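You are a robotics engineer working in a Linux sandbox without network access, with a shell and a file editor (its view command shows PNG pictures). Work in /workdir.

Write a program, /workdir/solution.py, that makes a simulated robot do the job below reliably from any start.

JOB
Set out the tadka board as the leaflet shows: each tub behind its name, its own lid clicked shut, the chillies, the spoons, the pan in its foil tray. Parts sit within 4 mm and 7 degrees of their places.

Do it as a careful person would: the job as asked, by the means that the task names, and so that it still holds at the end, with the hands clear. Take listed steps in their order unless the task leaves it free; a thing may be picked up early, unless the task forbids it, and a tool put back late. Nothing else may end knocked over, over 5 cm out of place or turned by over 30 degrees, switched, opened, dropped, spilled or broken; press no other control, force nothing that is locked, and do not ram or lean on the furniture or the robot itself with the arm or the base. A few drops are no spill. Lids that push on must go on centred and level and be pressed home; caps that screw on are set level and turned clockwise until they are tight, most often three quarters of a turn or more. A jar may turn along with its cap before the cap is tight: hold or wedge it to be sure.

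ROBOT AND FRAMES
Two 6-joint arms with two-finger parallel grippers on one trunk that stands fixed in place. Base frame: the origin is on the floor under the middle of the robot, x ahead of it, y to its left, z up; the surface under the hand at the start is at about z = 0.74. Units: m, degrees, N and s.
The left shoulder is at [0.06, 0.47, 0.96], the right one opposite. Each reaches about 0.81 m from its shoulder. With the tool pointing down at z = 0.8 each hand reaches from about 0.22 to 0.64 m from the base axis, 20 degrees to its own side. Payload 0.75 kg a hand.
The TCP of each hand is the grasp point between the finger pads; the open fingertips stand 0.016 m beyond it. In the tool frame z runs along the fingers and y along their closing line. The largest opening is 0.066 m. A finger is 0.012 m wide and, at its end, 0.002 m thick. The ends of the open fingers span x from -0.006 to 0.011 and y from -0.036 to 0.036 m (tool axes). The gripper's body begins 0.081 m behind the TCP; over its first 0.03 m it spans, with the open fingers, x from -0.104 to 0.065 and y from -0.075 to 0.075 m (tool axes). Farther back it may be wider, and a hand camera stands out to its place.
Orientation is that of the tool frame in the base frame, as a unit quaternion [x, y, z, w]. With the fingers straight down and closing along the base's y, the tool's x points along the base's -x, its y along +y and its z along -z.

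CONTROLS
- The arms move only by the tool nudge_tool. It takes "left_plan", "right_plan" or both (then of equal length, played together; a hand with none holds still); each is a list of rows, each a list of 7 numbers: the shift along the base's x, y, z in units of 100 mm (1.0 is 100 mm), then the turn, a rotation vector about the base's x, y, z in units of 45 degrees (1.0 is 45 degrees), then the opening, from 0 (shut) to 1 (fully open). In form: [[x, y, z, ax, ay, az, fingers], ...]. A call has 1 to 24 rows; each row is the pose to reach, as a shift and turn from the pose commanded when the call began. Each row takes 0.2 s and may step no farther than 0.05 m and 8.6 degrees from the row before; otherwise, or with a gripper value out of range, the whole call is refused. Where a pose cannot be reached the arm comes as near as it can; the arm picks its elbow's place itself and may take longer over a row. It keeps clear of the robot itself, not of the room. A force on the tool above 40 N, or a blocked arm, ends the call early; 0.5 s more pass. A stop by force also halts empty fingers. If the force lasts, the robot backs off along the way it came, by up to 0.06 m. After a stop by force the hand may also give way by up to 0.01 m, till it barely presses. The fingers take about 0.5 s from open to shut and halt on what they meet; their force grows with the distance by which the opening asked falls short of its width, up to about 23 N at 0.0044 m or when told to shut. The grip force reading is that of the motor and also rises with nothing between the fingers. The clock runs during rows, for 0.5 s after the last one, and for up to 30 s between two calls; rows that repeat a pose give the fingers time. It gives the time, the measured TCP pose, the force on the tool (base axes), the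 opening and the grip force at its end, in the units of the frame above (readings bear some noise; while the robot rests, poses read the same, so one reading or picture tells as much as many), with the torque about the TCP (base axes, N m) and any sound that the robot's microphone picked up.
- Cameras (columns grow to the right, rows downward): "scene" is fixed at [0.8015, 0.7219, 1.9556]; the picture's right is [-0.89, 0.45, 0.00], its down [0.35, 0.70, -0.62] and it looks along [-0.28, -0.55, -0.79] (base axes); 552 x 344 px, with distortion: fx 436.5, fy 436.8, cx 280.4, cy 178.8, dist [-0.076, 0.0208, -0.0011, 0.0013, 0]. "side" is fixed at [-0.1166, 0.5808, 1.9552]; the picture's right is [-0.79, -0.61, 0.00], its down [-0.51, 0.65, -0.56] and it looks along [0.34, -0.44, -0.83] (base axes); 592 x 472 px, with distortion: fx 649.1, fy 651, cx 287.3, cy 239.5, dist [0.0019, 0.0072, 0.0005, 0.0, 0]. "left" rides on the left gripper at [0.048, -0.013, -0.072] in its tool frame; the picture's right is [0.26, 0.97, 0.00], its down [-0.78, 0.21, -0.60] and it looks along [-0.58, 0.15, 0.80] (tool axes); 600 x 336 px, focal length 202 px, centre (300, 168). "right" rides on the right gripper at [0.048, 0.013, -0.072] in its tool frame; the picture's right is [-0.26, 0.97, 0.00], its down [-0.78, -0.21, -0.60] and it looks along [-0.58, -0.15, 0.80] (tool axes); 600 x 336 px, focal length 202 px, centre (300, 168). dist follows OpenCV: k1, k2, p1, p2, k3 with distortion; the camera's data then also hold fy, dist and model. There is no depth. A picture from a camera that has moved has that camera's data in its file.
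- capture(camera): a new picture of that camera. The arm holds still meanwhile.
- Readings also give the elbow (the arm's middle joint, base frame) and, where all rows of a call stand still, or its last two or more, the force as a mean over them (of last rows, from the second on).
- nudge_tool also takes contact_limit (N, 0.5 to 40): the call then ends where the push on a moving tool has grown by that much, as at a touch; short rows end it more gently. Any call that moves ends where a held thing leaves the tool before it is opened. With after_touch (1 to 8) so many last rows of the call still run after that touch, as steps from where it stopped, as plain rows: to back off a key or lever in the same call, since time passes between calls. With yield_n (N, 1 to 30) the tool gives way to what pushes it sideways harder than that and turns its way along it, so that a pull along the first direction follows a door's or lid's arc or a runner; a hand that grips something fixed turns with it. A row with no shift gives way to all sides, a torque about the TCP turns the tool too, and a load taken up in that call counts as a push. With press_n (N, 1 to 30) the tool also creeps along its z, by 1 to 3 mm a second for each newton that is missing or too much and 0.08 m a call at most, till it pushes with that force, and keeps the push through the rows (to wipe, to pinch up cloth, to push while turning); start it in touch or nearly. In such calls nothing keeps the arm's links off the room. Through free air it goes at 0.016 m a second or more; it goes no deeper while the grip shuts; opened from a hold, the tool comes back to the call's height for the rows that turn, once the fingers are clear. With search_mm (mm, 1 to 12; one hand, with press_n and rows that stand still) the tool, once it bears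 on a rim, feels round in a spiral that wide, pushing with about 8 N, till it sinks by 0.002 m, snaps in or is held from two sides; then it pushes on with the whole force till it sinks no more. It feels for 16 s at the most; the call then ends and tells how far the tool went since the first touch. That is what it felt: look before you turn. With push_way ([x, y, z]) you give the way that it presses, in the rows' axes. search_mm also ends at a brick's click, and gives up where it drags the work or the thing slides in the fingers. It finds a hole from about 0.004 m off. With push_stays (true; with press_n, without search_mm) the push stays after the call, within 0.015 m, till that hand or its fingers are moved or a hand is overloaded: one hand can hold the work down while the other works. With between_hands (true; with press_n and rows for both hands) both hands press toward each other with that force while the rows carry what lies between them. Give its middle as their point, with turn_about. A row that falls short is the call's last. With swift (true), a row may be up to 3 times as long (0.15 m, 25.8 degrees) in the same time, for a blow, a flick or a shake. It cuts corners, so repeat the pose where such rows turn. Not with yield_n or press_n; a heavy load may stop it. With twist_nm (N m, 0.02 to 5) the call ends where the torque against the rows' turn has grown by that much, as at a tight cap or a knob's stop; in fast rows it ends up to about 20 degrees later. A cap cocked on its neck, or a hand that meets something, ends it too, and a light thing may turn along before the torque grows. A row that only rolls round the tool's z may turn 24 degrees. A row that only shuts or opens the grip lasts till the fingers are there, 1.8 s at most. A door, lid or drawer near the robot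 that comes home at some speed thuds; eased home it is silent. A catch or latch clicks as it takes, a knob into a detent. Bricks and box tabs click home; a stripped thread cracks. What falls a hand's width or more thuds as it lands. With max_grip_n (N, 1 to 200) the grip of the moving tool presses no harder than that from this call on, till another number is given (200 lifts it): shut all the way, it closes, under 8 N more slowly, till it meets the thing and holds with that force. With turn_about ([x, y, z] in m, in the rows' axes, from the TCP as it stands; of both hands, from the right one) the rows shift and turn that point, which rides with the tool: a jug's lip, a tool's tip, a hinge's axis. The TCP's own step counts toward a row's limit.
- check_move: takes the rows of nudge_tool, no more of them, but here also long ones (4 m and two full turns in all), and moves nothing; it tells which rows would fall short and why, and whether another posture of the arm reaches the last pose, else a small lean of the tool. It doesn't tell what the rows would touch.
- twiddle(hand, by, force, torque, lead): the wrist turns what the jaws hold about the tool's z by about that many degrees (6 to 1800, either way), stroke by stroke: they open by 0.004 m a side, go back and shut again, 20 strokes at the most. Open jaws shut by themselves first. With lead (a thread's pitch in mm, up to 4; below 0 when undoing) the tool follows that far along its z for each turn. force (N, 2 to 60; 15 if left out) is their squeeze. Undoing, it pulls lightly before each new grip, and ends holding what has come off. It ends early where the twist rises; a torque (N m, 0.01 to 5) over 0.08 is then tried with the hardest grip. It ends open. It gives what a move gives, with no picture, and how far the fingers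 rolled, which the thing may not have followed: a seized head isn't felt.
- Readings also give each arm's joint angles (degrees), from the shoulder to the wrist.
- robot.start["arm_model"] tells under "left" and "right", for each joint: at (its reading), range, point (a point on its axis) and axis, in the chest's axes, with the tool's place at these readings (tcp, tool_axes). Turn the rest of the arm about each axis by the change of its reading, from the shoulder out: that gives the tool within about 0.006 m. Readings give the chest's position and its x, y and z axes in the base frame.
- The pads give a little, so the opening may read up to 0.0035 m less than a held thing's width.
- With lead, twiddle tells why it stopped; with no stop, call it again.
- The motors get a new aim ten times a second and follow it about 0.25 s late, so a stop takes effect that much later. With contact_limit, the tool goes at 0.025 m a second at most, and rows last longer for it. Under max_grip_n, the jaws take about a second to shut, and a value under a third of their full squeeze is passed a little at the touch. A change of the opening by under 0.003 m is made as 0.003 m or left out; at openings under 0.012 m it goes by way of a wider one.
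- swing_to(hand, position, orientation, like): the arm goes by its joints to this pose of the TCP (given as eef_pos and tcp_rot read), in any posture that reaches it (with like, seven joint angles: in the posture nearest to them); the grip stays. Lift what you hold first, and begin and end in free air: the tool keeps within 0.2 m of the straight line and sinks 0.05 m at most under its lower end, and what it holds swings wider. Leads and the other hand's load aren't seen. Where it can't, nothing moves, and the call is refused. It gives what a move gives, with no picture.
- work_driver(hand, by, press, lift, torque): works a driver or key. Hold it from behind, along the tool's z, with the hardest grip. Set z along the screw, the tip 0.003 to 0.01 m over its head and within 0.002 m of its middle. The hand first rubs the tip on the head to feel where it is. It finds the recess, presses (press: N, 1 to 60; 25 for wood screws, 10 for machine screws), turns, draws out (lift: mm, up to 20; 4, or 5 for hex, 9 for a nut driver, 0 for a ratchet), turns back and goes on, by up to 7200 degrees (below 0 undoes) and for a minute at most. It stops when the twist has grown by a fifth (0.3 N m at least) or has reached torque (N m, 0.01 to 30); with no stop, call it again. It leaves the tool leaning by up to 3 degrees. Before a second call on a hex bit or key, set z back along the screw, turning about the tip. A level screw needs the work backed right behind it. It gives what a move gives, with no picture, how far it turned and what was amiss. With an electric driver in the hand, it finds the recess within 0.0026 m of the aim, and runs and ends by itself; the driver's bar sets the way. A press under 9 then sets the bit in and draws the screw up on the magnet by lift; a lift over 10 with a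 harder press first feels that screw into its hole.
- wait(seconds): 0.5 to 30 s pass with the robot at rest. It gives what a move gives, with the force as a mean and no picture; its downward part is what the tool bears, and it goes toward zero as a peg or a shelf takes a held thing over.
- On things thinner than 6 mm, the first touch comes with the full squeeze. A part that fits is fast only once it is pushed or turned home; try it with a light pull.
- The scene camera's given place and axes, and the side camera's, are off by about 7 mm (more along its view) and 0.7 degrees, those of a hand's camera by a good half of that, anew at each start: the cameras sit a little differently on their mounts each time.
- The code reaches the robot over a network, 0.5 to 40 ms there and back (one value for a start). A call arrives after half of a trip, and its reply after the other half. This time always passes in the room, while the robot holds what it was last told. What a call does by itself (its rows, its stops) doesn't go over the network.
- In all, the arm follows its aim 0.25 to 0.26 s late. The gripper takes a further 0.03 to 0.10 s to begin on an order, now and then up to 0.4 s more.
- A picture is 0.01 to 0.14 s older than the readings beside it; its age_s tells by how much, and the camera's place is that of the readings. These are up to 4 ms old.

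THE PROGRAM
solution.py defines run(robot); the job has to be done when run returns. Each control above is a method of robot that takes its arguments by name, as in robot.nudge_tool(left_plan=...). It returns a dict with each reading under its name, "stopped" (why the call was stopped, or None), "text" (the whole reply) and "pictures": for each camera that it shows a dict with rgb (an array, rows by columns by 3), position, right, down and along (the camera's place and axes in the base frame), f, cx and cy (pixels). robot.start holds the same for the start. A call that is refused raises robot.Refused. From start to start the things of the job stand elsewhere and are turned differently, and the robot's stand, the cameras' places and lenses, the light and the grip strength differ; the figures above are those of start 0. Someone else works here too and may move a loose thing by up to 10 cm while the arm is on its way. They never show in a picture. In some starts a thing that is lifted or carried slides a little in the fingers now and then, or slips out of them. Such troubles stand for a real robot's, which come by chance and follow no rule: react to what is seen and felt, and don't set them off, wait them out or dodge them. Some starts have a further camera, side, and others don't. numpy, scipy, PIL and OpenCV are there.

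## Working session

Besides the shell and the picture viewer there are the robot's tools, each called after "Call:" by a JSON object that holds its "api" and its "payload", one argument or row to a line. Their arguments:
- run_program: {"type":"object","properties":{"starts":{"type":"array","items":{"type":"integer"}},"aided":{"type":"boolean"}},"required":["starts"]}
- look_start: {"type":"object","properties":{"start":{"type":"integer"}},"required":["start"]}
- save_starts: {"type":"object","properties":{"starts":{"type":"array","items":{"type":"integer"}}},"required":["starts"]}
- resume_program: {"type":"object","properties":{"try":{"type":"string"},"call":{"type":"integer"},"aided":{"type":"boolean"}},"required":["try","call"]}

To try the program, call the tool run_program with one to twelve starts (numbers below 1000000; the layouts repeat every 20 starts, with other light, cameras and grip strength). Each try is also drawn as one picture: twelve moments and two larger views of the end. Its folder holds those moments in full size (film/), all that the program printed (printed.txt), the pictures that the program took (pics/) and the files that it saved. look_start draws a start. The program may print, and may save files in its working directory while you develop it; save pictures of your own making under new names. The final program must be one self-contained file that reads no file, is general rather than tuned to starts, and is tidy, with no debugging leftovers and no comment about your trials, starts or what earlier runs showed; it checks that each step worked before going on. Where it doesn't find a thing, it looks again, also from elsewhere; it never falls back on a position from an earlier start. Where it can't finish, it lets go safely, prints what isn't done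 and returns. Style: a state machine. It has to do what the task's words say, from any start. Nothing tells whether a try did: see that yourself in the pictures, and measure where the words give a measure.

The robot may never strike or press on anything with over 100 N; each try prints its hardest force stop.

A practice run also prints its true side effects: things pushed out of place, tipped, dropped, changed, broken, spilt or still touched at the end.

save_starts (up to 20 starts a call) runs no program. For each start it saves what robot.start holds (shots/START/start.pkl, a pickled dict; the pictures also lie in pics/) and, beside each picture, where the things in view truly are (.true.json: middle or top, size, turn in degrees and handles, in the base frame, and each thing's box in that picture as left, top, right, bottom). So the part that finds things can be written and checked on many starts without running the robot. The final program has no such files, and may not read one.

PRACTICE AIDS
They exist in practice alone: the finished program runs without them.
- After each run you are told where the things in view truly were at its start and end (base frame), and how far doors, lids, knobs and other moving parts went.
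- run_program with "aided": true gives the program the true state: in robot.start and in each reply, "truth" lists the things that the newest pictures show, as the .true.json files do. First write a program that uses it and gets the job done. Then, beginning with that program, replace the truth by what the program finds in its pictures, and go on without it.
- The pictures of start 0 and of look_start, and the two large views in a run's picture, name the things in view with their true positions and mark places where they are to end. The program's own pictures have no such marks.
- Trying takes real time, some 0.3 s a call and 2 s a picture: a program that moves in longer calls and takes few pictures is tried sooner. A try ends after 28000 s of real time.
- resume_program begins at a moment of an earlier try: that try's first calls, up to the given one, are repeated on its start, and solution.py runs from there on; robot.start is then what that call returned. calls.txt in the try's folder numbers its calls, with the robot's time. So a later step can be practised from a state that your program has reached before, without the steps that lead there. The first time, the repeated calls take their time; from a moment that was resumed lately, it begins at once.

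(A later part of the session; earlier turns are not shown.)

View /workdir/view/a.png

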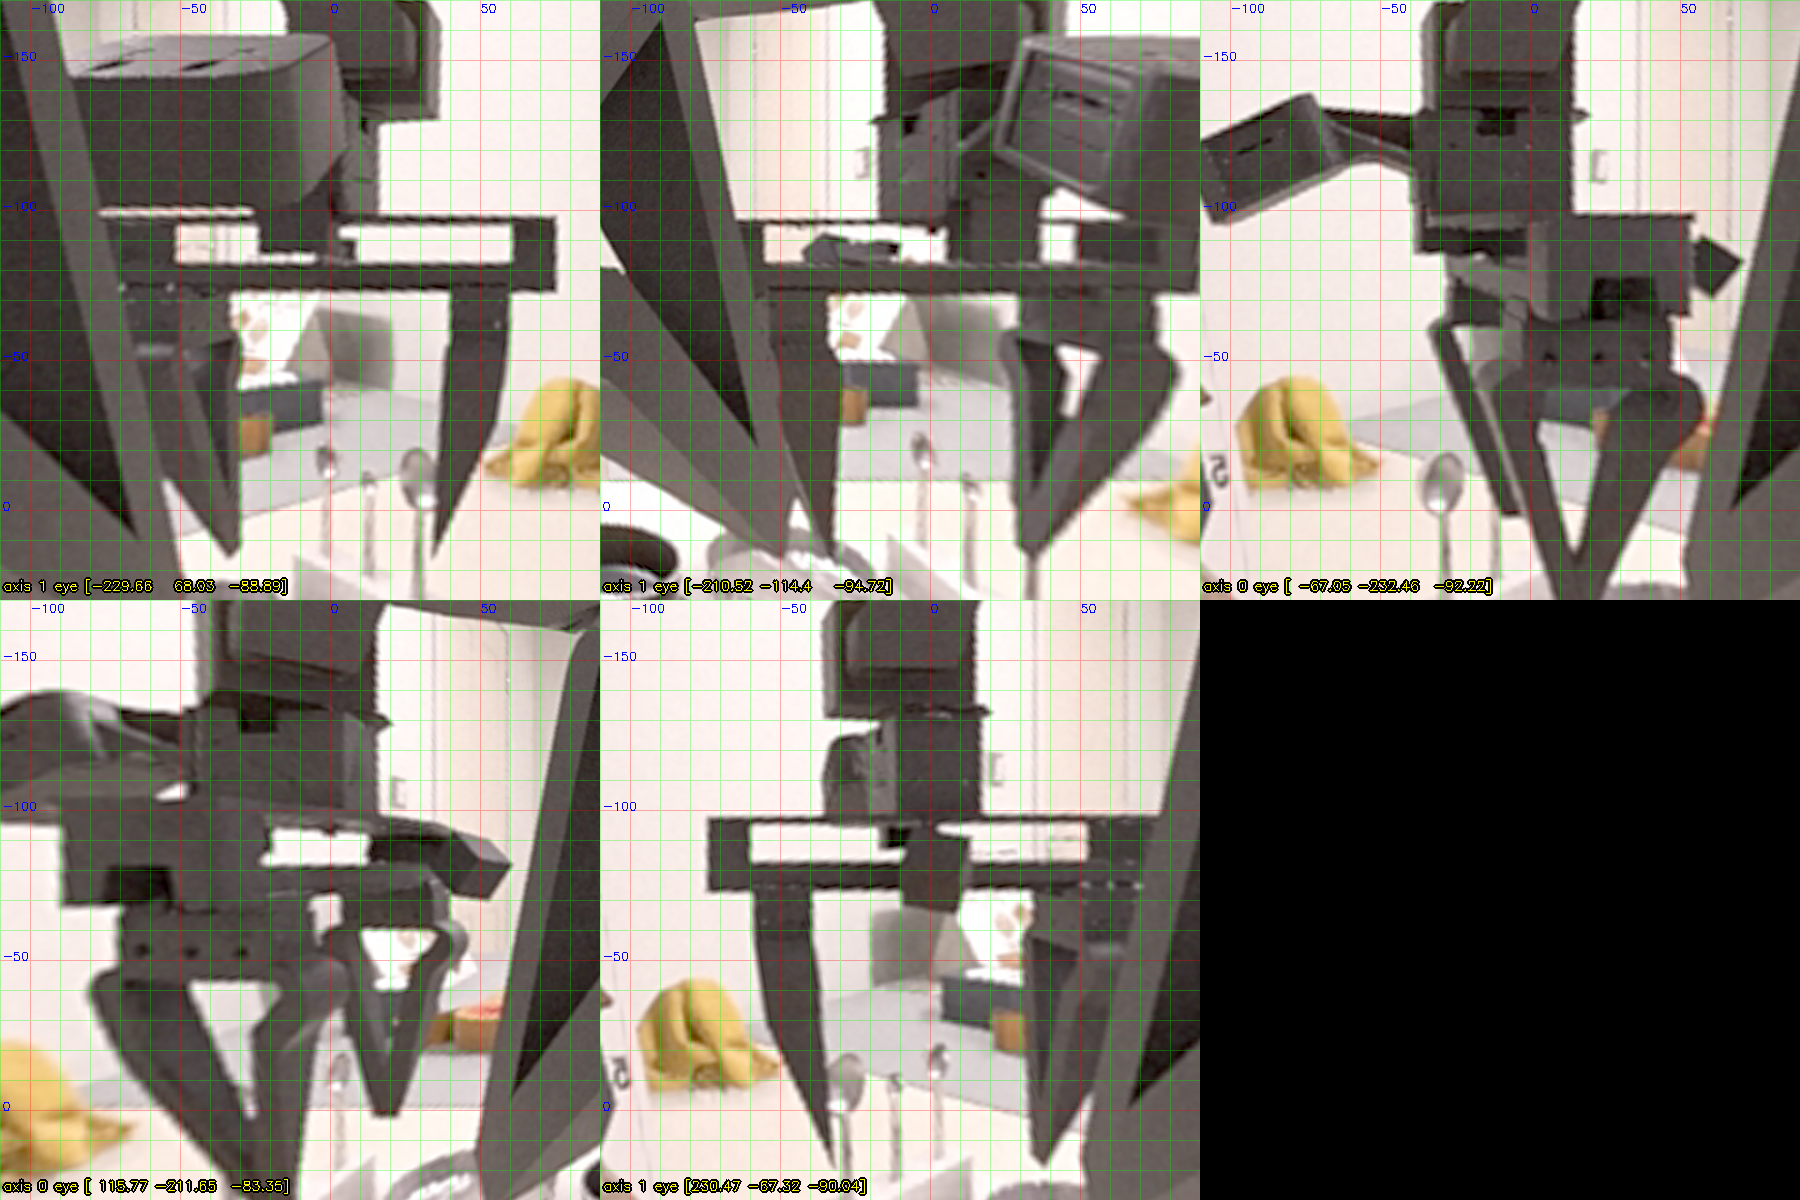

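```bash
cd /workdir
cd dev && cat >> util.py <<'EOF'
def load_cal(run):
    rec,state,cov,mounts=pickle.load(open(f'/workdir/runs/{run}/rec.pkl','rb'))
    cal=Calibration.__new__(Calibration); cal.state,cal.covariance,cal.mounts=state,cov,mounts; return rec,cal
def refine_shape(items,x0,sd,reaches=(8,6,4,3,2,1.5),thr=.04,quiet=False):
    """items(x) -> list of (view, outline in world, keep-mask or None). Gauss-Newton on edge offsets."""
    x=np.array(x0,float); sd=np.array(sd,float)
    for reach in reaches:
        base=items(x); J=[];r=[];A=[]
        for v,o,k in base:
            off,ac=find_edges(v,o,reach,thr); ok=np.isfinite(off)&v.shows(v.project(o.points))&(True if k is None else k); A.append((ok,ac,v.project(o.points))); r.append(off[ok])
        r=np.concatenate(r)
        for i in range(len(x)):
            d=np.zeros(len(x)); d[i]=sd[i]*1e-3+1e-12
            J.append(np.concatenate([(((v.project(o.points)-p)*ac).sum(1))[ok] for (v,o,_),(ok,ac,p) in zip(items(x+d),A)])/1e-3)
        J=np.array(J).T; u=(x-x0)/sd; s=np.zeros(len(x)); sc=max(.4,reach/4)
        for _ in range(6):
            e=r-J@s; W=J.T/(1+(e/sc)**2)/(4*sc*sc); H=W@J+np.eye(len(x)); s=np.linalg.solve(H,W@r-u)
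        x=x+s*sd
    if not quiet: print('n',len(r),'median |e|',np.median(abs(e)).round(3),'in .8',(abs(e)<.8).mean().round(2))
    return x,np.sqrt(np.diag(np.linalg.inv(H)))*sd
EOF
cat > grip2.py <<'EOF'
from util import *
from scipy.optimize import least_squares
run='008_start20'; rec,cal=load_cal(run); caps=list(captures(run))
F=[(r[1],r[3],c[2]) for r,c in zip(rec,caps) if r[0]=='fingers']
print([f[1] for f in F])
def tri(obs):
    def f(p):
        return np.concatenate([View(F[i][2],cal.mount(F[i][0])).project(np.array([p[0],s*(F[i][1]*500+p[1]),p[2]])*MM)-np.array(u) for i,s,u in obs])
    s=least_squares(f,[0,0,0.]); return s.x,abs(s.fun).max()
print('tip +x',tri([(0,1,(364,103)),(2,1,(332,111)),(0,-1,(238,136)),(2,-1,(264,129))]))
print('tip -x',tri([(0,1,(365,120)),(2,1,(333,130)),(0,-1,(243,152)),(2,-1,(271,146))]))
print('root',tri([(0,1,(468,286)),(2,1,(405,305)),(0,-1,(213,315)),(2,-1,(255,305))]))
ims=[]
for i in (0,2,5,7):
    v=View(F[i][2],cal.mount(F[i][0])); im=canvas(v,3,.6)[240:560,600:1200].copy(); ims.append(im)
sheet('a',ims,2)
EOF
python grip2.py
```

```text
[0.066, 0.05, 0.034, 0.018, 0.0, 0.066, 0.05, 0.034, 0.018, 0.0]
tip +x (array([ 6.67,  1.36, 19.16]), np.float64(0.7160521858124866))
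tip -x (array([-0.21, -0.27, 12.7 ]), np.float64(2.103829446110524))
root (array([-29.92,   9.99, -53.18]), np.float64(9.431509252872559))
```

View /workdir/view/a.png

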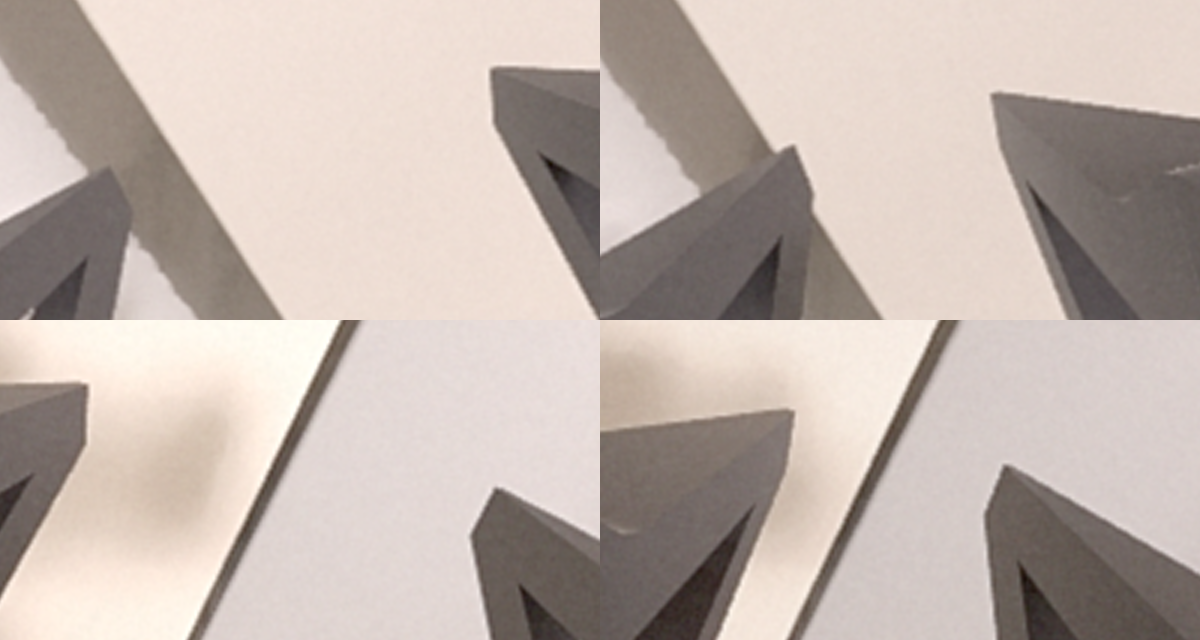

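```bash
cd /workdir/dev && cat > grip3.py <<'EOF'
from util import *
import copy
run='008_start20'; rec,cal=load_cal(run); caps=list(captures(run))
F=[(r[1],r[3],c[2]) for r,c in zip(rec,caps) if r[0]=='fingers' and r[3]>.01]
V=[View(f[2],cal.mount(f[0])) for f in F]
names='B1x B1y B0x B0y B0z A0x A0y A0z A1x A1y slope'.split()
x0=np.r_[18,13,6,.5,17,-1,.3,17,-22,3,.5,np.zeros(12)]; sd=np.r_[5,5,2,2,3,2,2,3,5,5,.02,[.2]*3,[1.5]*3,[.2]*3,[1.5]*3]
def items(x):
    out=[]
    for (h,w,_),v in zip(F,V):
        v=copy.copy(v); m=cal.mount(h); e=x[11:17] if h=='left' else x[17:23]; v.camera=twisted(m,e*np.r_[[DEG]*3,[MM]*3],m[:3,3])
        o=Outline()
        for s in(1,-1):
            P=np.array([[x[0],x[1],-14],x[2:5],x[5:8],[x[8],x[9],-35]]); P[:,1]=s*(P[:,1]+w*1000*x[10]); P=P*MM
            if w>.03 or s*SIDES[h]>0: o.line(P[0],P[1],(-1,0,0),25,DARKER)
            if w>.045: o.line(P[1],P[2],(0,s,-1),5,DARKER)
            o.line(P[2],P[3],(1,s,0),30,DARKER)
        out.append((v,o,None))
    return out
x,s=refine_shape(items,x0,sd,reaches=(14,12,10,8,6,4,3,2,1.5,1.5),thr=.1)
for n,a,b in zip(names,x,s): print(n,round(a,3),round(b,2),end='; ')
print('\n',x[11:].reshape(2,6))
ims=[]
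for v,o,_ in items(x)[::2]:
    im=canvas(v,1.5,.6); dots(im,v.project(o.points)); ims.append(im)
sheet('a',ims,2)
EOF
python grip3.py
```

```text
n 828 median |e| 0.116 in .8 0.99
B1x 14.27 0.91; B1y 15.118 1.12; B0x 7.598 0.96; B0y 0.992 0.29; B0z 18.331 1.75; A0x -1.575 1.03; A0y 0.242 0.11; A0z 16.072 1.69; A1x -19.557 1.41; A1y 5.23 0.2; slope 0.501 0.01; 
 [[ 0.07 -0.03 -0.2  -0.13 -0.24 -0.28]
 [ 0.09  0.02  0.2  -0.33  0.6   0.22]]
```

View /workdir/view/a.png

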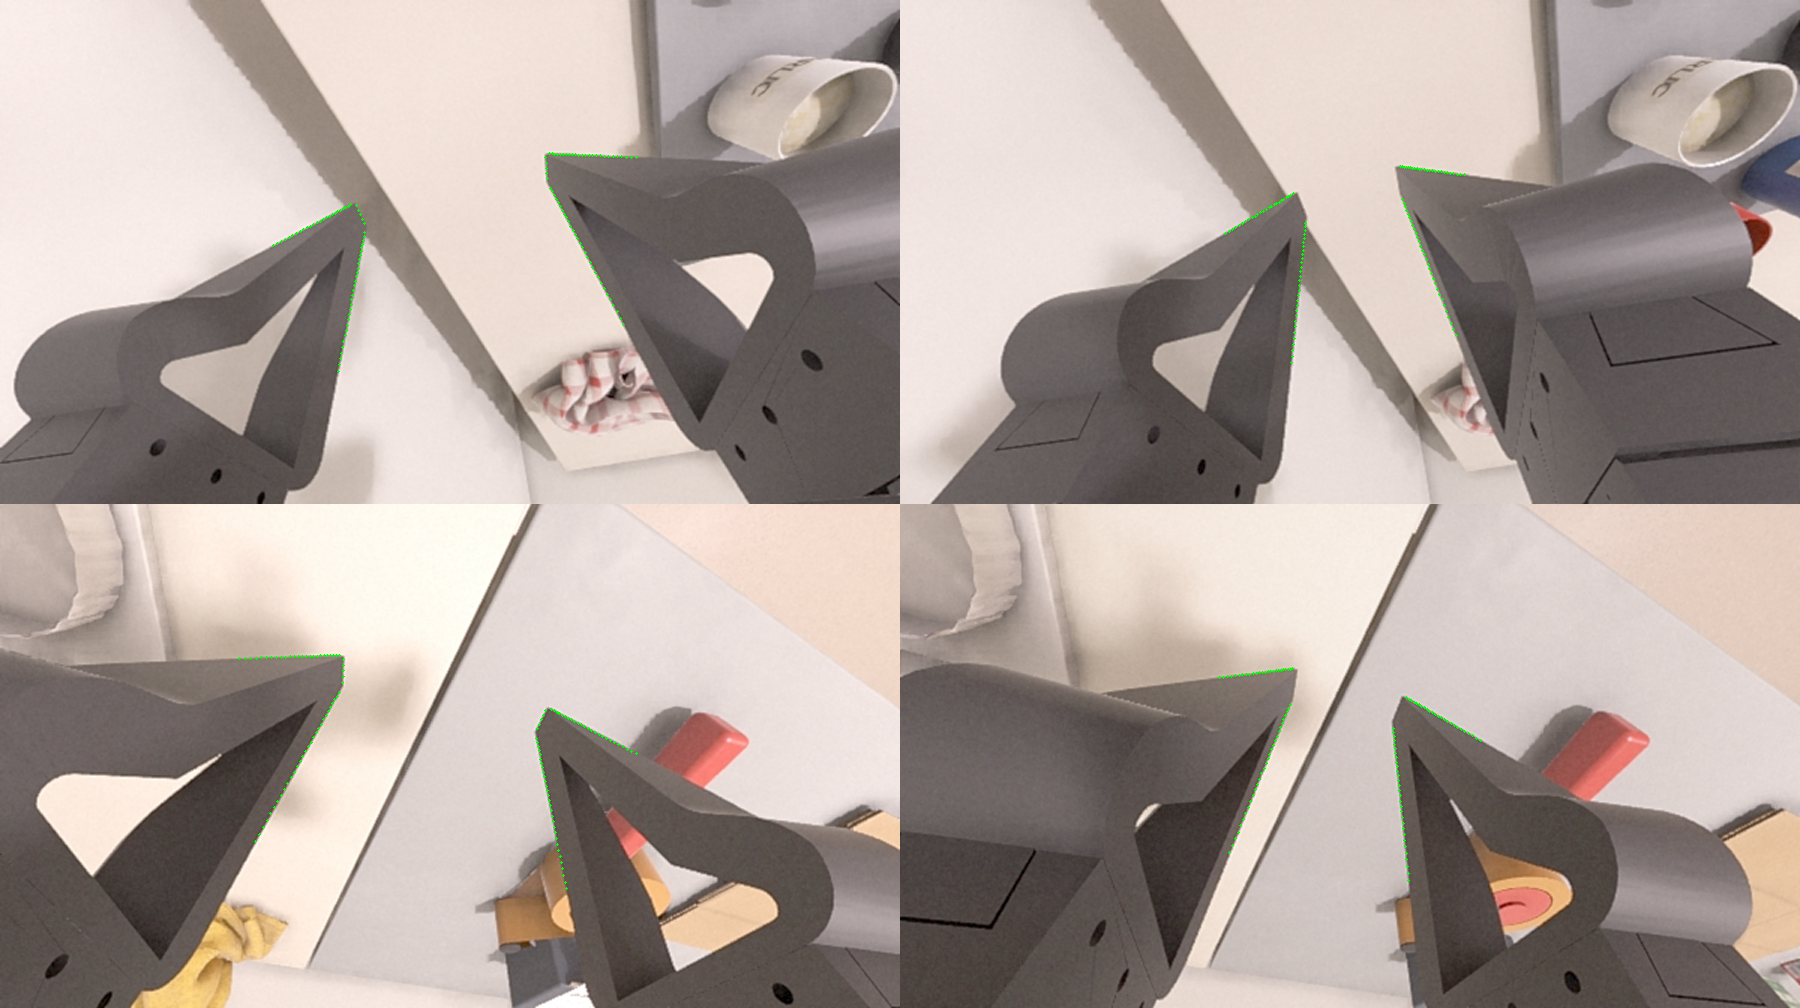

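```bash
cd /workdir && cat > src/27_gripper.py <<'EOF'


# ----------------------------------------------------------------------------------------------
# The gripper, in the tool's frame. A finger's points are given for the shut finger on the +y side.
# ----------------------------------------------------------------------------------------------
FULL_OPENING = 0.066
FINGERTIP = np.array([0.003, 0.0, 0.017])
FINGER_EDGES = np.array([[14.3, 15.1, -14], [7.6, 1.0, 18.2], [-1.5, 0.25, 16.0], [-19.5, 5.2, -35]]) * MM
FINGER_PIECES = [
    np.array([[7.6, 0, 18.2], [7.6, 1.5, 18.2], [-1.5, 0, 16], [-1.5, 1.5, 16], [17, 5, -30], [17.5, 22.5, -30],
              [-27, 7, -56], [-27, 26, -56], [22, 7, -56], [22, 26, -56]]) * MM,
    np.array([[21 + 11.5 * math.cos(a), y, -48.5 + 11.5 * math.sin(a)]
              for a in np.arange(12) * math.pi / 6 for y in (6, 26.5)] + [[17, 5, -30], [17.5, 22.5, -30]]) * MM,
    np.array([[x, y, z] for x in (-21, 26) for y in (7, 27) for z in (-54, -66)]) * MM]


def on_fingers(points, width):
    """The points as they lie on either finger at this opening."""
    return [(points + [0, width / 2, 0]) * [1, side, 1] for side in (1, -1)]


def finger_outline(width):
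    outline = Outline()
    for side, (outer, front, back, inner) in zip((1, -1), on_fingers(FINGER_EDGES, width)):
        outline.line(outer, front, (-1, 0, 0), 25, DARKER)
        outline.line(front, back, (0, side, -1), 6, DARKER)
        outline.line(back, inner, (1, side, 0), 30, DARKER)
    return outline


def cover_fingers(view, tool, width):
    for piece in FINGER_PIECES:
        for points in on_fingers(piece, width):
            view.cover(apply(tool, points))
EOF
sed -i '/^FULL_OPENING = 0.066$/,+1d' src/30_arm.py; sed -n 1,12p src/30_arm.py
cd dev && cat > grip4.py <<'EOF'
from util import *
run='008_start20'; rec,cal=load_cal(run); caps=list(captures(run))
F=[(r[1],r[3],c[2]) for r,c in zip(rec,caps) if r[0]=='fingers']
ims=[]
for h,w,p in [F[i] for i in (0,2,4,5,7,9)]:
    v=View(p,cal.mount(h)); cover_fingers(v,np.eye(4),w); im=canvas(v,1,.6); im[v.free==0,1]//=2; ims.append(im)
sheet('a',ims,3)
for s in range(20):
    st=shot(s); cal=Calibration(st); out=[]
    for h in SIDES:
        a=Arm(None if 0 else type('R',(),{'start':st}),h,cal)
        for k in range(2):
            v=View(st['pictures'][h],cal.camera(h,a.q)); o=finger_outline(a.width)
            fit=fit_outline(v,lambda e:o,a.tool,cal.doubt(h,a.q,True)*2+spread(.1*DEG,.5*MM),centre=v.eye,search=36 if k==0 else 0,tries=4,threshold=.08)
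            if k==0: su=cal.learn(h,a.q,a.tool,fit,True)
        out.append(f'{fit.share:.2f} su {su:4.1f} {cal.errors(h)[2][3:]/MM}'.ljust(40))
    print(s,*out)
EOF
python grip4.py
```

```text
# ----------------------------------------------------------------------------------------------
# The arms: where they truly are, and how to bring their soft joints to a pose.
# ----------------------------------------------------------------------------------------------

def kalman(covariance, jacobian, miss, noise):
    """The correction of a filter's state for one measurement, and the covariance after it."""
    gain = np.linalg.solve(jacobian @ covariance @ jacobian.T + noise, jacobian @ covariance).T
    keep = np.eye(len(covariance)) - gain @ jacobian
    return gain @ miss, keep @ covariance @ keep.T + gain @ noise @ gain.T

0 0.88 su  3.0 [-5.71 -3.53 -2.3 ]         0.77 su  4.2 [-3.66  0.64  5.63]        
1 0.88 su  6.1 [0.19 6.26 0.78]            0.97 su  1.0 [-1.62 -0.83  5.25]        
2 0.88 su  0.9 [-1.68  1.07  1.12]         0.89 su  9.9 [ 1.9  -0.24  1.93]        
3 0.74 su  3.1 [ 1.    0.68 -2.86]         0.92 su  3.4 [ 5.64  0.31 -4.62]        
4 0.84 su  0.4 [ 0.9   1.47 -1.33]         0.86 su  0.5 [1.57 0.11 0.88]           
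5 0.93 su  0.9 [-1.29 -1.76  0.71]         0.80 su  1.9 [ 2.34 -0.99  2.89]        
6 0.79 su  2.1 [-1.53  3.72  2.58]         0.97 su  0.3 [-1.41  0.59  1.38]        
7 0.87 su  1.3 [ 2.4  -2.02 -2.07]         0.82 su  4.0 [-3.3   6.04  1.32]        
8 0.89 su  2.3 [-4.82 -1.13  0.02]         0.80 su  1.8 [ 3.69  0.35 -3.13]        
9 0.75 su  1.2 [ 0.7  -0.54 -2.03]         0.86 su  0.6 [-0.37  0.71  2.88]        
10 0.81 su  3.4 [ 5.26 -3.54 -4.71]         0.97 su  1.9 [-2.24  2.39  5.42]        
11 0.87 su  1.9 [3.   0.46 5.39]            0.58 su  5.4 [-2.38 -4.95  0.74]        
12 0.89 su  2.0 [2.89 3.39 3.15]            0.92 su  2.2 [ 1.97 -4.01  2.7 ]        
13 0.50 su  2.5 [-3.15  4.69 -0.91]         0.91 su  2.9 [ 5.1  -0.43  0.69]        
14 0.91 su  6.2 [ 1.1 -3.3  1.8]            0.91 su  2.3 [ 4.58  1.58 -0.55]        
15 0.91 su  1.4 [-1.17  3.12  2.76]         0.77 su  2.4 [-2.    4.78 -2.67]        
16 0.88 su  4.1 [-5.87 -3.34  4.08]         0.93 su  3.8 [ 5.64 -0.56 -7.37]        
17 0.79 su  2.0 [-2.74  1.88 -5.63]         0.84 su  1.1 [-0.79 -0.23 -2.11]        
18 0.89 su  2.5 [ 0.04 -3.27 -5.95]         0.75 su  7.9 [ 5.98 -0.19 -3.41]        
19 0.85 su  1.2 [-3.42 -0.02 -0.58]         0.84 su  1.2 [-0.56  0.91 -3.  ]        
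```

View /workdir/view/a.png

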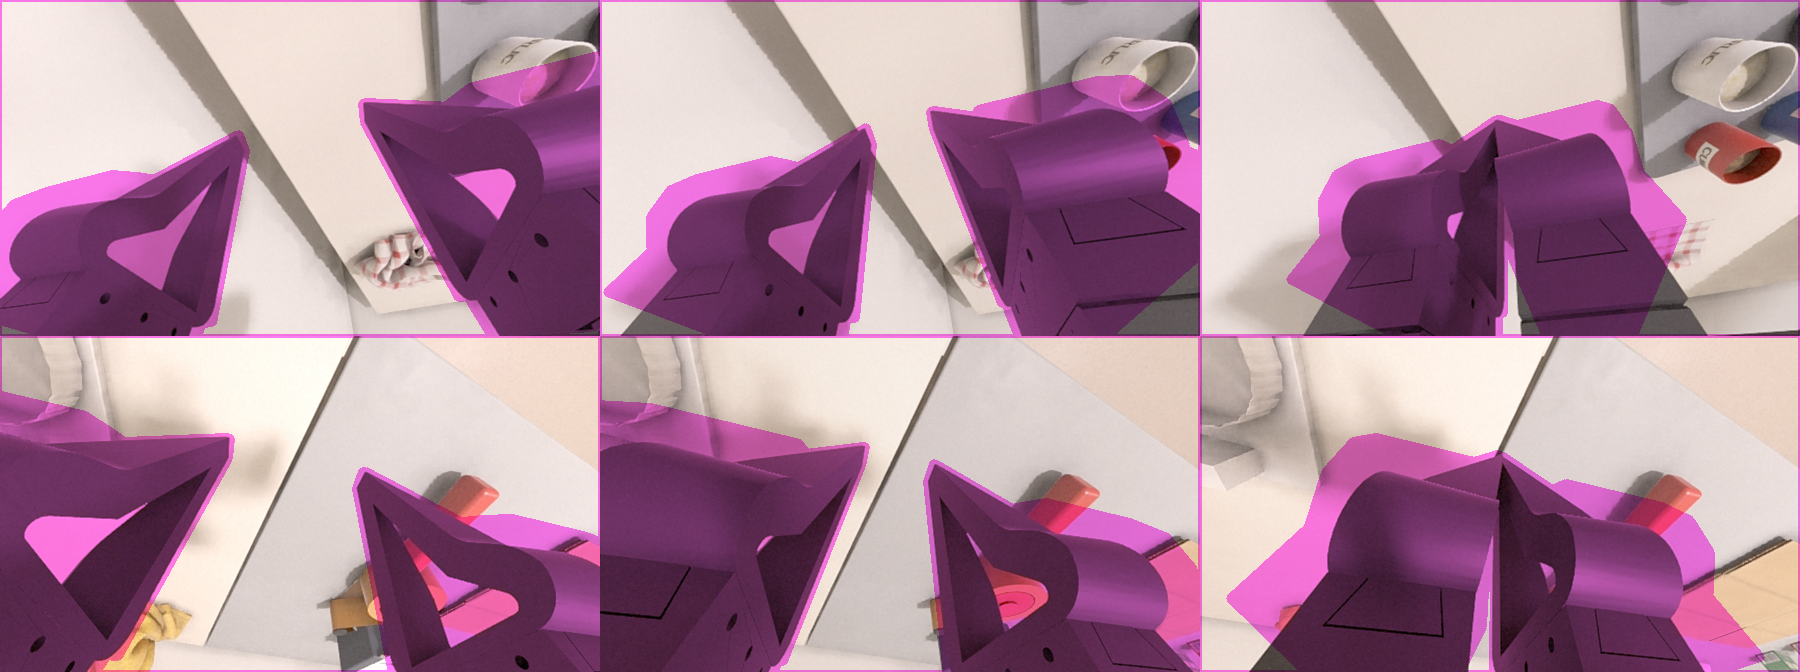

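```bash
cd /workdir/dev && cat > grip5.py <<'EOF'
from util import *
from scipy.optimize import minimize
run='008_start20'; rec,cal=load_cal(run); caps=list(captures(run))
F=[(r[1],r[3],c[2]) for r,c in zip(rec,caps) if r[0]=='fingers']
V=[View(p,cal.mount(h)) for h,w,p in F]; M=[(v.smooth.max(2)<125)&(v.smooth.max(2)-v.smooth.min(2)<22) for v in V]
def pieces(x):
    cx,cz,R,yi,yo,bx,byo,kx,ky,ry=x
    return [np.array([[7.6,0,18.2],[7.6,1.5,18.2],[-1.5,0,16],[-1.5,1.5,16],[kx,5,-30],[kx,ky,-30],[-27,7,-56],[-27,ry,-56],[bx,7,-56],[bx,ry,-56]])*MM,
      np.array([[cx+R*math.cos(a),y,cz+R*math.sin(a)] for a in np.arange(12)*math.pi/6 for y in(yi,yo)]+[[kx,5,-30],[kx,ky,-30]])*MM,
      np.array([[X,y,z] for X in(-21,bx) for y in(7,byo) for z in(-54,-78)])*MM]
def masks(x):
    for (h,w,p),v in zip(F,V):
        v.free[:]=1
        for pc in pieces(x):
            for P in on_fingers(pc,w): v.cover(P,margin=0)
        yield v.free==0
def cost(x): return sum(((m&~d).sum()+2*(d&~m).sum()) for m,d in zip(masks(x),M))
x=np.array([18,-50,10,6,24,21,25,17,22,24.]); 
for k in range(2): x=minimize(cost,x,method='Nelder-Mead',options=dict(initial_simplex=np.vstack([x,x+np.eye(10)*2]),maxfev=700)).x; print(x,cost(x))
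ims=[]
for i,(m,v) in enumerate(zip(masks(x),V)):
    if i in(0,2,4,5,7,9): im=canvas(v,1,.6); im[m,1]//=2; ims.append(im)
sheet('a',ims,3)
EOF
python grip5.py
```

```text
[ 18.67 -50.29   9.39   5.56  26.02  20.74  25.    17.14  22.54  24.21] 174432
[ 18.69 -50.28   9.35   5.49  26.08  20.69  25.11  17.15  22.83  24.71] 174140
```

View /workdir/view/a.png

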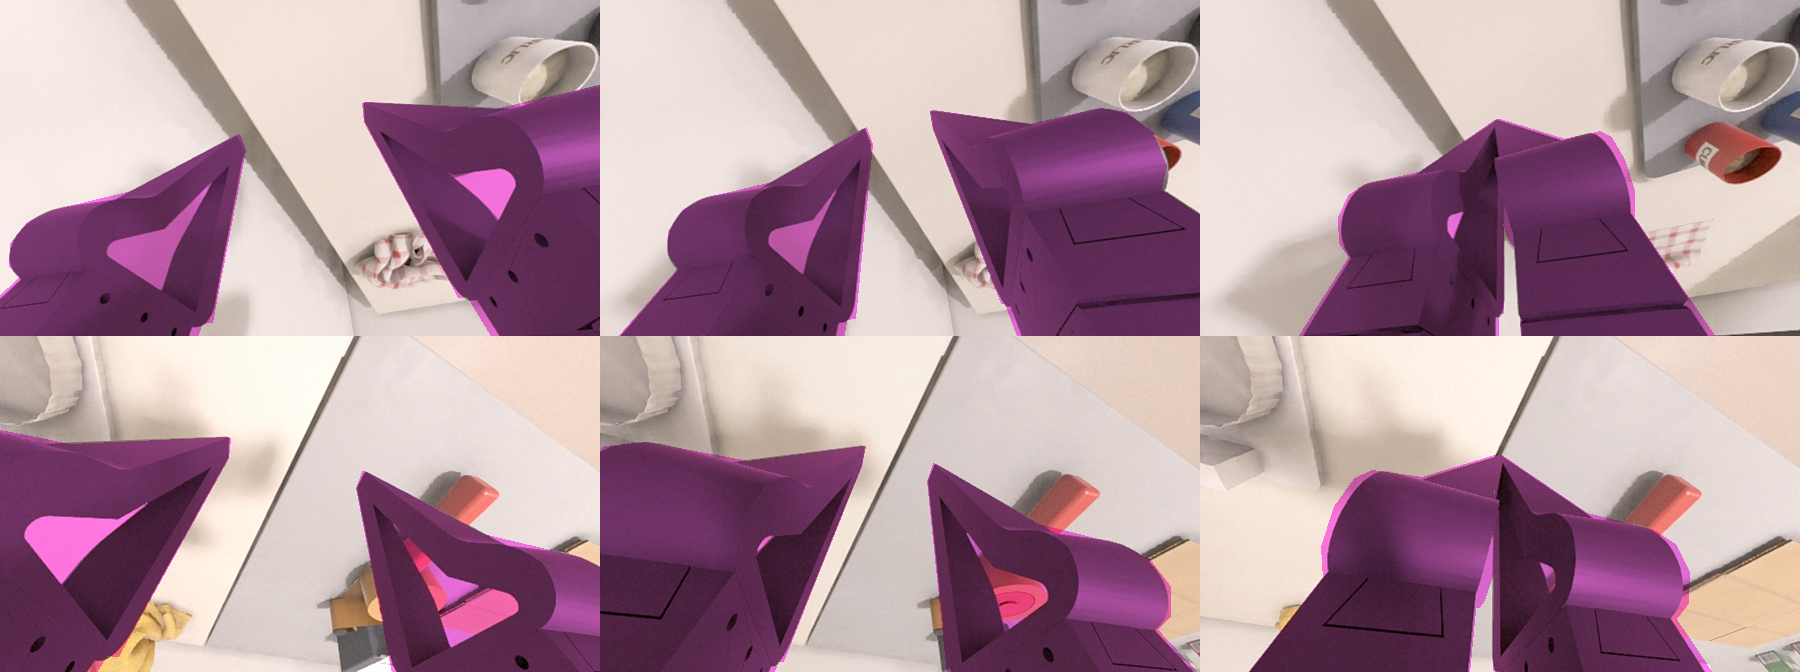

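```bash
cd /workdir && python - <<'EOF'
import re
p='src/27_gripper.py'; s=open(p).read()
a=s.index('FINGER_PIECES = ['); b=s.index('def on_fingers')
s=s[:a]+'''KNUCKLE = [[17.2, 5, -30], [17.2, 22.8, -30]]
FINGER_PIECES = [np.array(piece) * MM for piece in (
    [[7.6, 0, 18.2], [7.6, 1.5, 18.2], [-1.5, 0, 16], [-1.5, 1.5, 16], *KNUCKLE,
     *itertools.product((-27, 20.7), (7, 24.7), (-56,))],
    [[18.7 + 9.4 * math.cos(a), y, -50.3 + 9.4 * math.sin(a)]
     for a in np.arange(12) * math.pi / 6 for y in (5.5, 26)] + KNUCKLE,
    list(itertools.product((-21, 20.7), (7, 25), (-54, -78))))]


'''+s[b:]
open(p,'w').write(s)
p='src/30_arm.py'; s=open(p).read()
s=s.replace('''-----

def kalman''','''-----
def kalman''')
open(p,'w').write(s)
EOF
cat > exp/common.py <<'EOF'
def T(x,y,z,az,l): return pose([x,y,z],tool_rotation(az*DEG,l*DEG))
class Lab:
    def __init__(s,robot):
        np.set_printoptions(precision=1,suppress=True,linewidth=170)
        s.robot=Rec(robot); s.cal=Calibration(robot.start); s.arms={h:Arm(s.robot,h,s.cal) for h in SIDES}; s.rec=[]
        s.truth={t['name']:t for t in robot.start['truth']}; b=s.truth['tadka board']
        s.cal.set_board(pose([*b['centre'][:2],BOARD_TOP],rot_z(b['yaw']*DEG))); s.fingers={h:0 for h in SIDES}
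    def see(s,a,tag='',board=True):
        cal=s.cal; v=a.picture(); s.rec.append((tag,a.hand,a.q.copy(),a.width))
        if a.width>.06 and s.fingers[a.hand]<3:
            o=finger_outline(a.width); fit=fit_outline(v,lambda e:o,a.tool,cal.doubt(a.hand,a.q,True)*2+spread(.3*DEG,2*MM),centre=v.eye,search=36,tries=4,threshold=.08)
            if fit.share>.7: cal.learn(a.hand,a.q,a.tool,fit,True); s.fingers[a.hand]+=1; v.camera=cal.camera(a.hand,a.q)
        cover_fingers(v,a.tool,a.width)
        if board:
            fit=fit_outline(v,board_shape,cal.board,cal.doubt(a.hand,a.q)*2+spread(1*DEG,4*MM),centre=v.eye,search=30,tries=3)
            if fit.share>.6 and fit.seen>200: cal.learn(a.hand,a.q,cal.board,fit); v.camera=cal.camera(a.hand,a.q)
        return v
    def calibrate(s):
        bx,by=s.cal.board[:2,3]
        for h,o,sg in(('right','left',1),('left','right',-1)):
            a=s.arms[h]; s.arms[o].move(shifted(s.arms[o].tool,[0,0,.03]),T(0.30,0.38*sg,1.05,-20*sg,0))
            for x,y,z,az,l in((-.08,-.06,.96,0,10),(-.02,-.04,.9,50,25),(-.08,-.08,.88,90,10),(-.04,-.1,.87,-10,30)):
                a.move(T(min(bx,.5)+x,by+y*sg,z,az*sg,l)); s.see(a,'board')
    def over(s,a,p,az,l,d):
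        R=tool_rotation(az*DEG,l*DEG); t=pose(np.array(p)-R[:,2]*d,R); q=joints_for(a.hand,t)
        return t if q[2]>25*DEG and q[1]<66*DEG else None
    def done(s):
        pickle.dump((s.rec,s.cal.state,s.cal.covariance,s.cal.mounts),open('rec.pkl','wb')); s.robot.dump()
EOF
cat exp/common.py - > exp/close1.py <<'EOF'
def run(robot):
    L=Lab(robot)
    try:
        L.calibrate(); l,r=L.arms['left'],L.arms['right']; c=lambda n:np.array(L.truth[n]['centre'])
        def tour(a,tag,p,views,z):
            a.move(pose([*a.tool[:2,3],z],a.tool[:3,:3]))
            for az,le,d in views:
                t=L.over(a,p,az,le,d)
                if t is not None: a.move(t); L.see(a,tag)
            a.move(pose([*a.tool[:2,3],z],a.tool[:3,:3]))
        tour(l,'chilli',c('whole chilli')+[-.04,0,0],[(-90,0,.12),(-50,15,.08),(0,20,.06),(-90,20,.05),(-120,10,.04)],.93)
        tour(l,'pan',c('black tadka pan')+[0,.03,0],[(-90,0,.14),(-30,10,.1),(30,15,.09),(70,15,.09),(-120,25,.09)],.93)
        tour(l,'foil',c('foil drip tray'),[(-90,0,.16),(-30,10,.1),(0,25,.09),(-80,30,.08)],.93)
        p=c('small hing spoon'); p[2]=.82
        tour(l,'spoon',p,[(0,10,.16),(0,30,.11),(0,45,.08),(-30,45,.08),(-60,35,.12),(30,40,.1)],.97)
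        if L.truth['large ghee spoon']['tilt']>30: tour(l,'lying',c('large ghee spoon')+[-.02,0,.0],[(-20,30,.2),(-40,35,.17)],.97)
        l.move(T(0.30,0.38,1.05,-20,0)); r.move(T(.35,-.3,1.0,0,0))
        tour(r,'tub',c('mustard tub'),[(0,0,.18),(0,20,.12),(0,30,.07),(40,25,.07),(-40,20,.08),(90,15,.09),(150,15,.09)],.93)
        tour(r,'tub',c('cumin tub'),[(0,25,.06),(90,15,.07),(-50,15,.07)],.93)
        tour(r,'lid',c('yellow lid'),[(0,0,.12),(0,20,.06),(60,25,.05),(120,35,.05)],.93)
        b=L.cal.board
        tour(r,'well',apply(b,[*WELLS['blue'],0]),[(0,20,.04),(60,25,.04)],.9)
        tour(r,'well',apply(b,[*RECESS,0]),[(60,35,.05)],.9)
    finally: L.done()
EOF
python dev/build.py exp/close1.py
```

```text
(no output)
```

Call:
{"api": "run_program", "payload": {
  "starts": [20,35],
  "aided": true
}}

```text
start 20: the program ran to its end; ended at 185 s after 118 calls; force stops 0; side effects: none; picture: runs/009_start20/film.png
truly, at the start (base frame, m): tadka board middle [0.444, -0.033, 0.771], turned -92.0 degrees; ghee tub middle [0.54, -0.243, 0.773], turned -62.0 degrees; hing tub middle [0.477, -0.245, 0.773], turned -90.0 degrees; cumin tub middle [0.56, -0.391, 0.773], turned 8.0 degrees; mustard tub middle [0.477, -0.325, 0.773], turned -90.0 degrees; garlic tub middle [0.477, -0.405, 0.773], turned -90.0 degrees; turmeric tub middle [0.557, -0.325, 0.773], turned -90.0 degrees; large ghee spoon middle [0.573, 0.24, 0.818], turned -85.0 degrees; medium cumin spoon middle [0.561, 0.343, 0.811], turned -85.0 degrees; small hing spoon middle [0.563, 0.291, 0.806], turned -85.0 degrees; foil drip tray middle [0.455, 0.338, 0.762], turned -85.0 degrees; black tadka pan middle [0.333, 0.282, 0.77], turned -77.0 degrees;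 whole chilli middle [0.401, 0.198, 0.755], turned -94.0 degrees; whole chilli middle [0.453, 0.202, 0.755], turned -85.0 degrees; whole chilli middle [0.505, 0.207, 0.755], turned -76.0 degrees; yellow lid middle [0.317, -0.325, 0.755], turned 90.0 degrees
truly, at the end (base frame, m): tadka board middle [0.444, -0.033, 0.771], turned -92.0 degrees; ghee tub middle [0.54, -0.243, 0.773], turned -62.0 degrees; hing tub middle [0.477, -0.245, 0.773], turned -90.0 degrees; cumin tub middle [0.56, -0.391, 0.773], turned 8.0 degrees; mustard tub middle [0.477, -0.325, 0.773], turned -90.0 degrees; garlic tub middle [0.477, -0.405, 0.773], turned -90.0 degrees; turmeric tub middle [0.557, -0.325, 0.773], turned -90.0 degrees; large ghee spoon middle [0.573, 0.24, 0.818], turned -85.0 degrees; medium cumin spoon middle [0.561, 0.343, 0.811], turned -85.0 degrees; small hing spoon middle [0.563, 0.291, 0.806], turned -85.0 degrees; foil drip tray middle [0.455, 0.338, 0.762], turned -85.0 degrees; black tadka pan middle [0.333, 0.282, 0.77], turned -77.0 degrees; whole chilli middle [0.401, 0.198, 0.755], turned -94.0 degrees; whole chilli middle [0.453, 0.202, 0.755], turned -85.0 degrees; whole chilli middle [0.505, 0.207, 0.755], turned -76.0 degrees; yellow lid middle [0.317, -0.325, 0.755], turned 90.0 degrees

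start 35: the program ran to its end; ended at 202 s after 132 calls; force stops 0; side effects: none; picture: runs/009_start35/film.png
truly, at the start (base frame, m): tadka board middle [0.509, 0.029, 0.771], turned -86.0 degrees; ghee tub middle [0.568, -0.183, 0.773], turned 162.0 degrees; hing tub middle [0.482, -0.184, 0.773], turned 76.0 degrees; cumin tub middle [0.557, -0.355, 0.773], turned -90.0 degrees; mustard tub middle [0.483, -0.262, 0.773], turned 36.0 degrees; garlic tub middle [0.477, -0.355, 0.773], turned -90.0 degrees; turmeric tub middle [0.557, -0.275, 0.773], turned -90.0 degrees; large ghee spoon middle [0.694, 0.278, 0.743], turned -78.0 degrees; medium cumin spoon middle [0.571, 0.388, 0.811], turned -92.0 degrees; small hing spoon middle [0.567, 0.336, 0.806], turned -92.0 degrees; foil drip tray middle [0.465, 0.396, 0.762], turned -92.0 degrees; black tadka pan middle [0.338, 0.355, 0.77], turned -84.0 degrees; whole chilli middle [0.395, 0.263, 0.755], turned -101.0 degrees; whole chilli middle [0.447, 0.261, 0.755], turned -92.0 degrees; whole chilli middle [0.499, 0.259, 0.755], turned -83.0 degrees; yellow lid middle [0.317, -0.275, 0.755], turned 90.0 degrees
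truly, at the end (base frame, m): tadka board middle [0.509, 0.029, 0.771], turned -86.0 degrees; ghee tub middle [0.568, -0.183, 0.773], turned 162.0 degrees; hing tub middle [0.482, -0.184, 0.773], turned 76.0 degrees; cumin tub middle [0.557, -0.355, 0.773], turned -90.0 degrees; mustard tub middle [0.483, -0.262, 0.773], turned 36.0 degrees; garlic tub middle [0.477, -0.355, 0.773], turned -90.0 degrees; turmeric tub middle [0.557, -0.275, 0.773], turned -90.0 degrees; large ghee spoon middle [0.694, 0.278, 0.743], turned -78.0 degrees; medium cumin spoon middle [0.571, 0.388, 0.811], turned -92.0 degrees; small hing spoon middle [0.567, 0.336, 0.806], turned -92.0 degrees; foil drip tray middle [0.465, 0.396, 0.762], turned -92.0 degrees; black tadka pan middle [0.338, 0.355, 0.77], turned -84.0 degrees; whole chilli middle [0.395, 0.263, 0.755], turned -101.0 degrees; whole chilli middle [0.447, 0.261, 0.755], turned -92.0 degrees; whole chilli middle [0.499, 0.259, 0.755], turned -83.0 degrees; yellow lid middle [0.317, -0.275, 0.755], turned 90.0 degrees
```

```bash
cd /workdir/dev && cat >> util.py <<'EOF'
def views(run,tag=None):
    rec,cal=load_cal(run); out=[]
    for r,c in zip(rec,captures(run)):
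        if tag is None or r[0]==tag:
            v=View(c[2],cal.camera(r[1],r[2])); v.tool=cal.tool(r[1],r[2]); v.name=c[0]; v.truth=c[4]; cover_fingers(v,v.tool,r[3]); out.append(v)
    return out
def upright(im): return np.ascontiguousarray(im[::-1,::-1])
EOF
python - <<'EOF'
from util import *
vs=[views('009_start20',t) for t in('chilli','pan','foil','spoon')]
print([len(v) for v in vs])
sel=[vs[0][i] for i in(0,2,4)]+[vs[1][i] for i in(0,2,4)]+[vs[2][i] for i in(0,2,3)]+[vs[3][i] for i in(0,2,4)]
ims=[upright(canvas(v,1)) for v in sel]
for i,v in zip(ims,sel): text(i,v.name)
sheet('a',ims,3)
EOF
```

```text
[5, 5, 4, 6]
```

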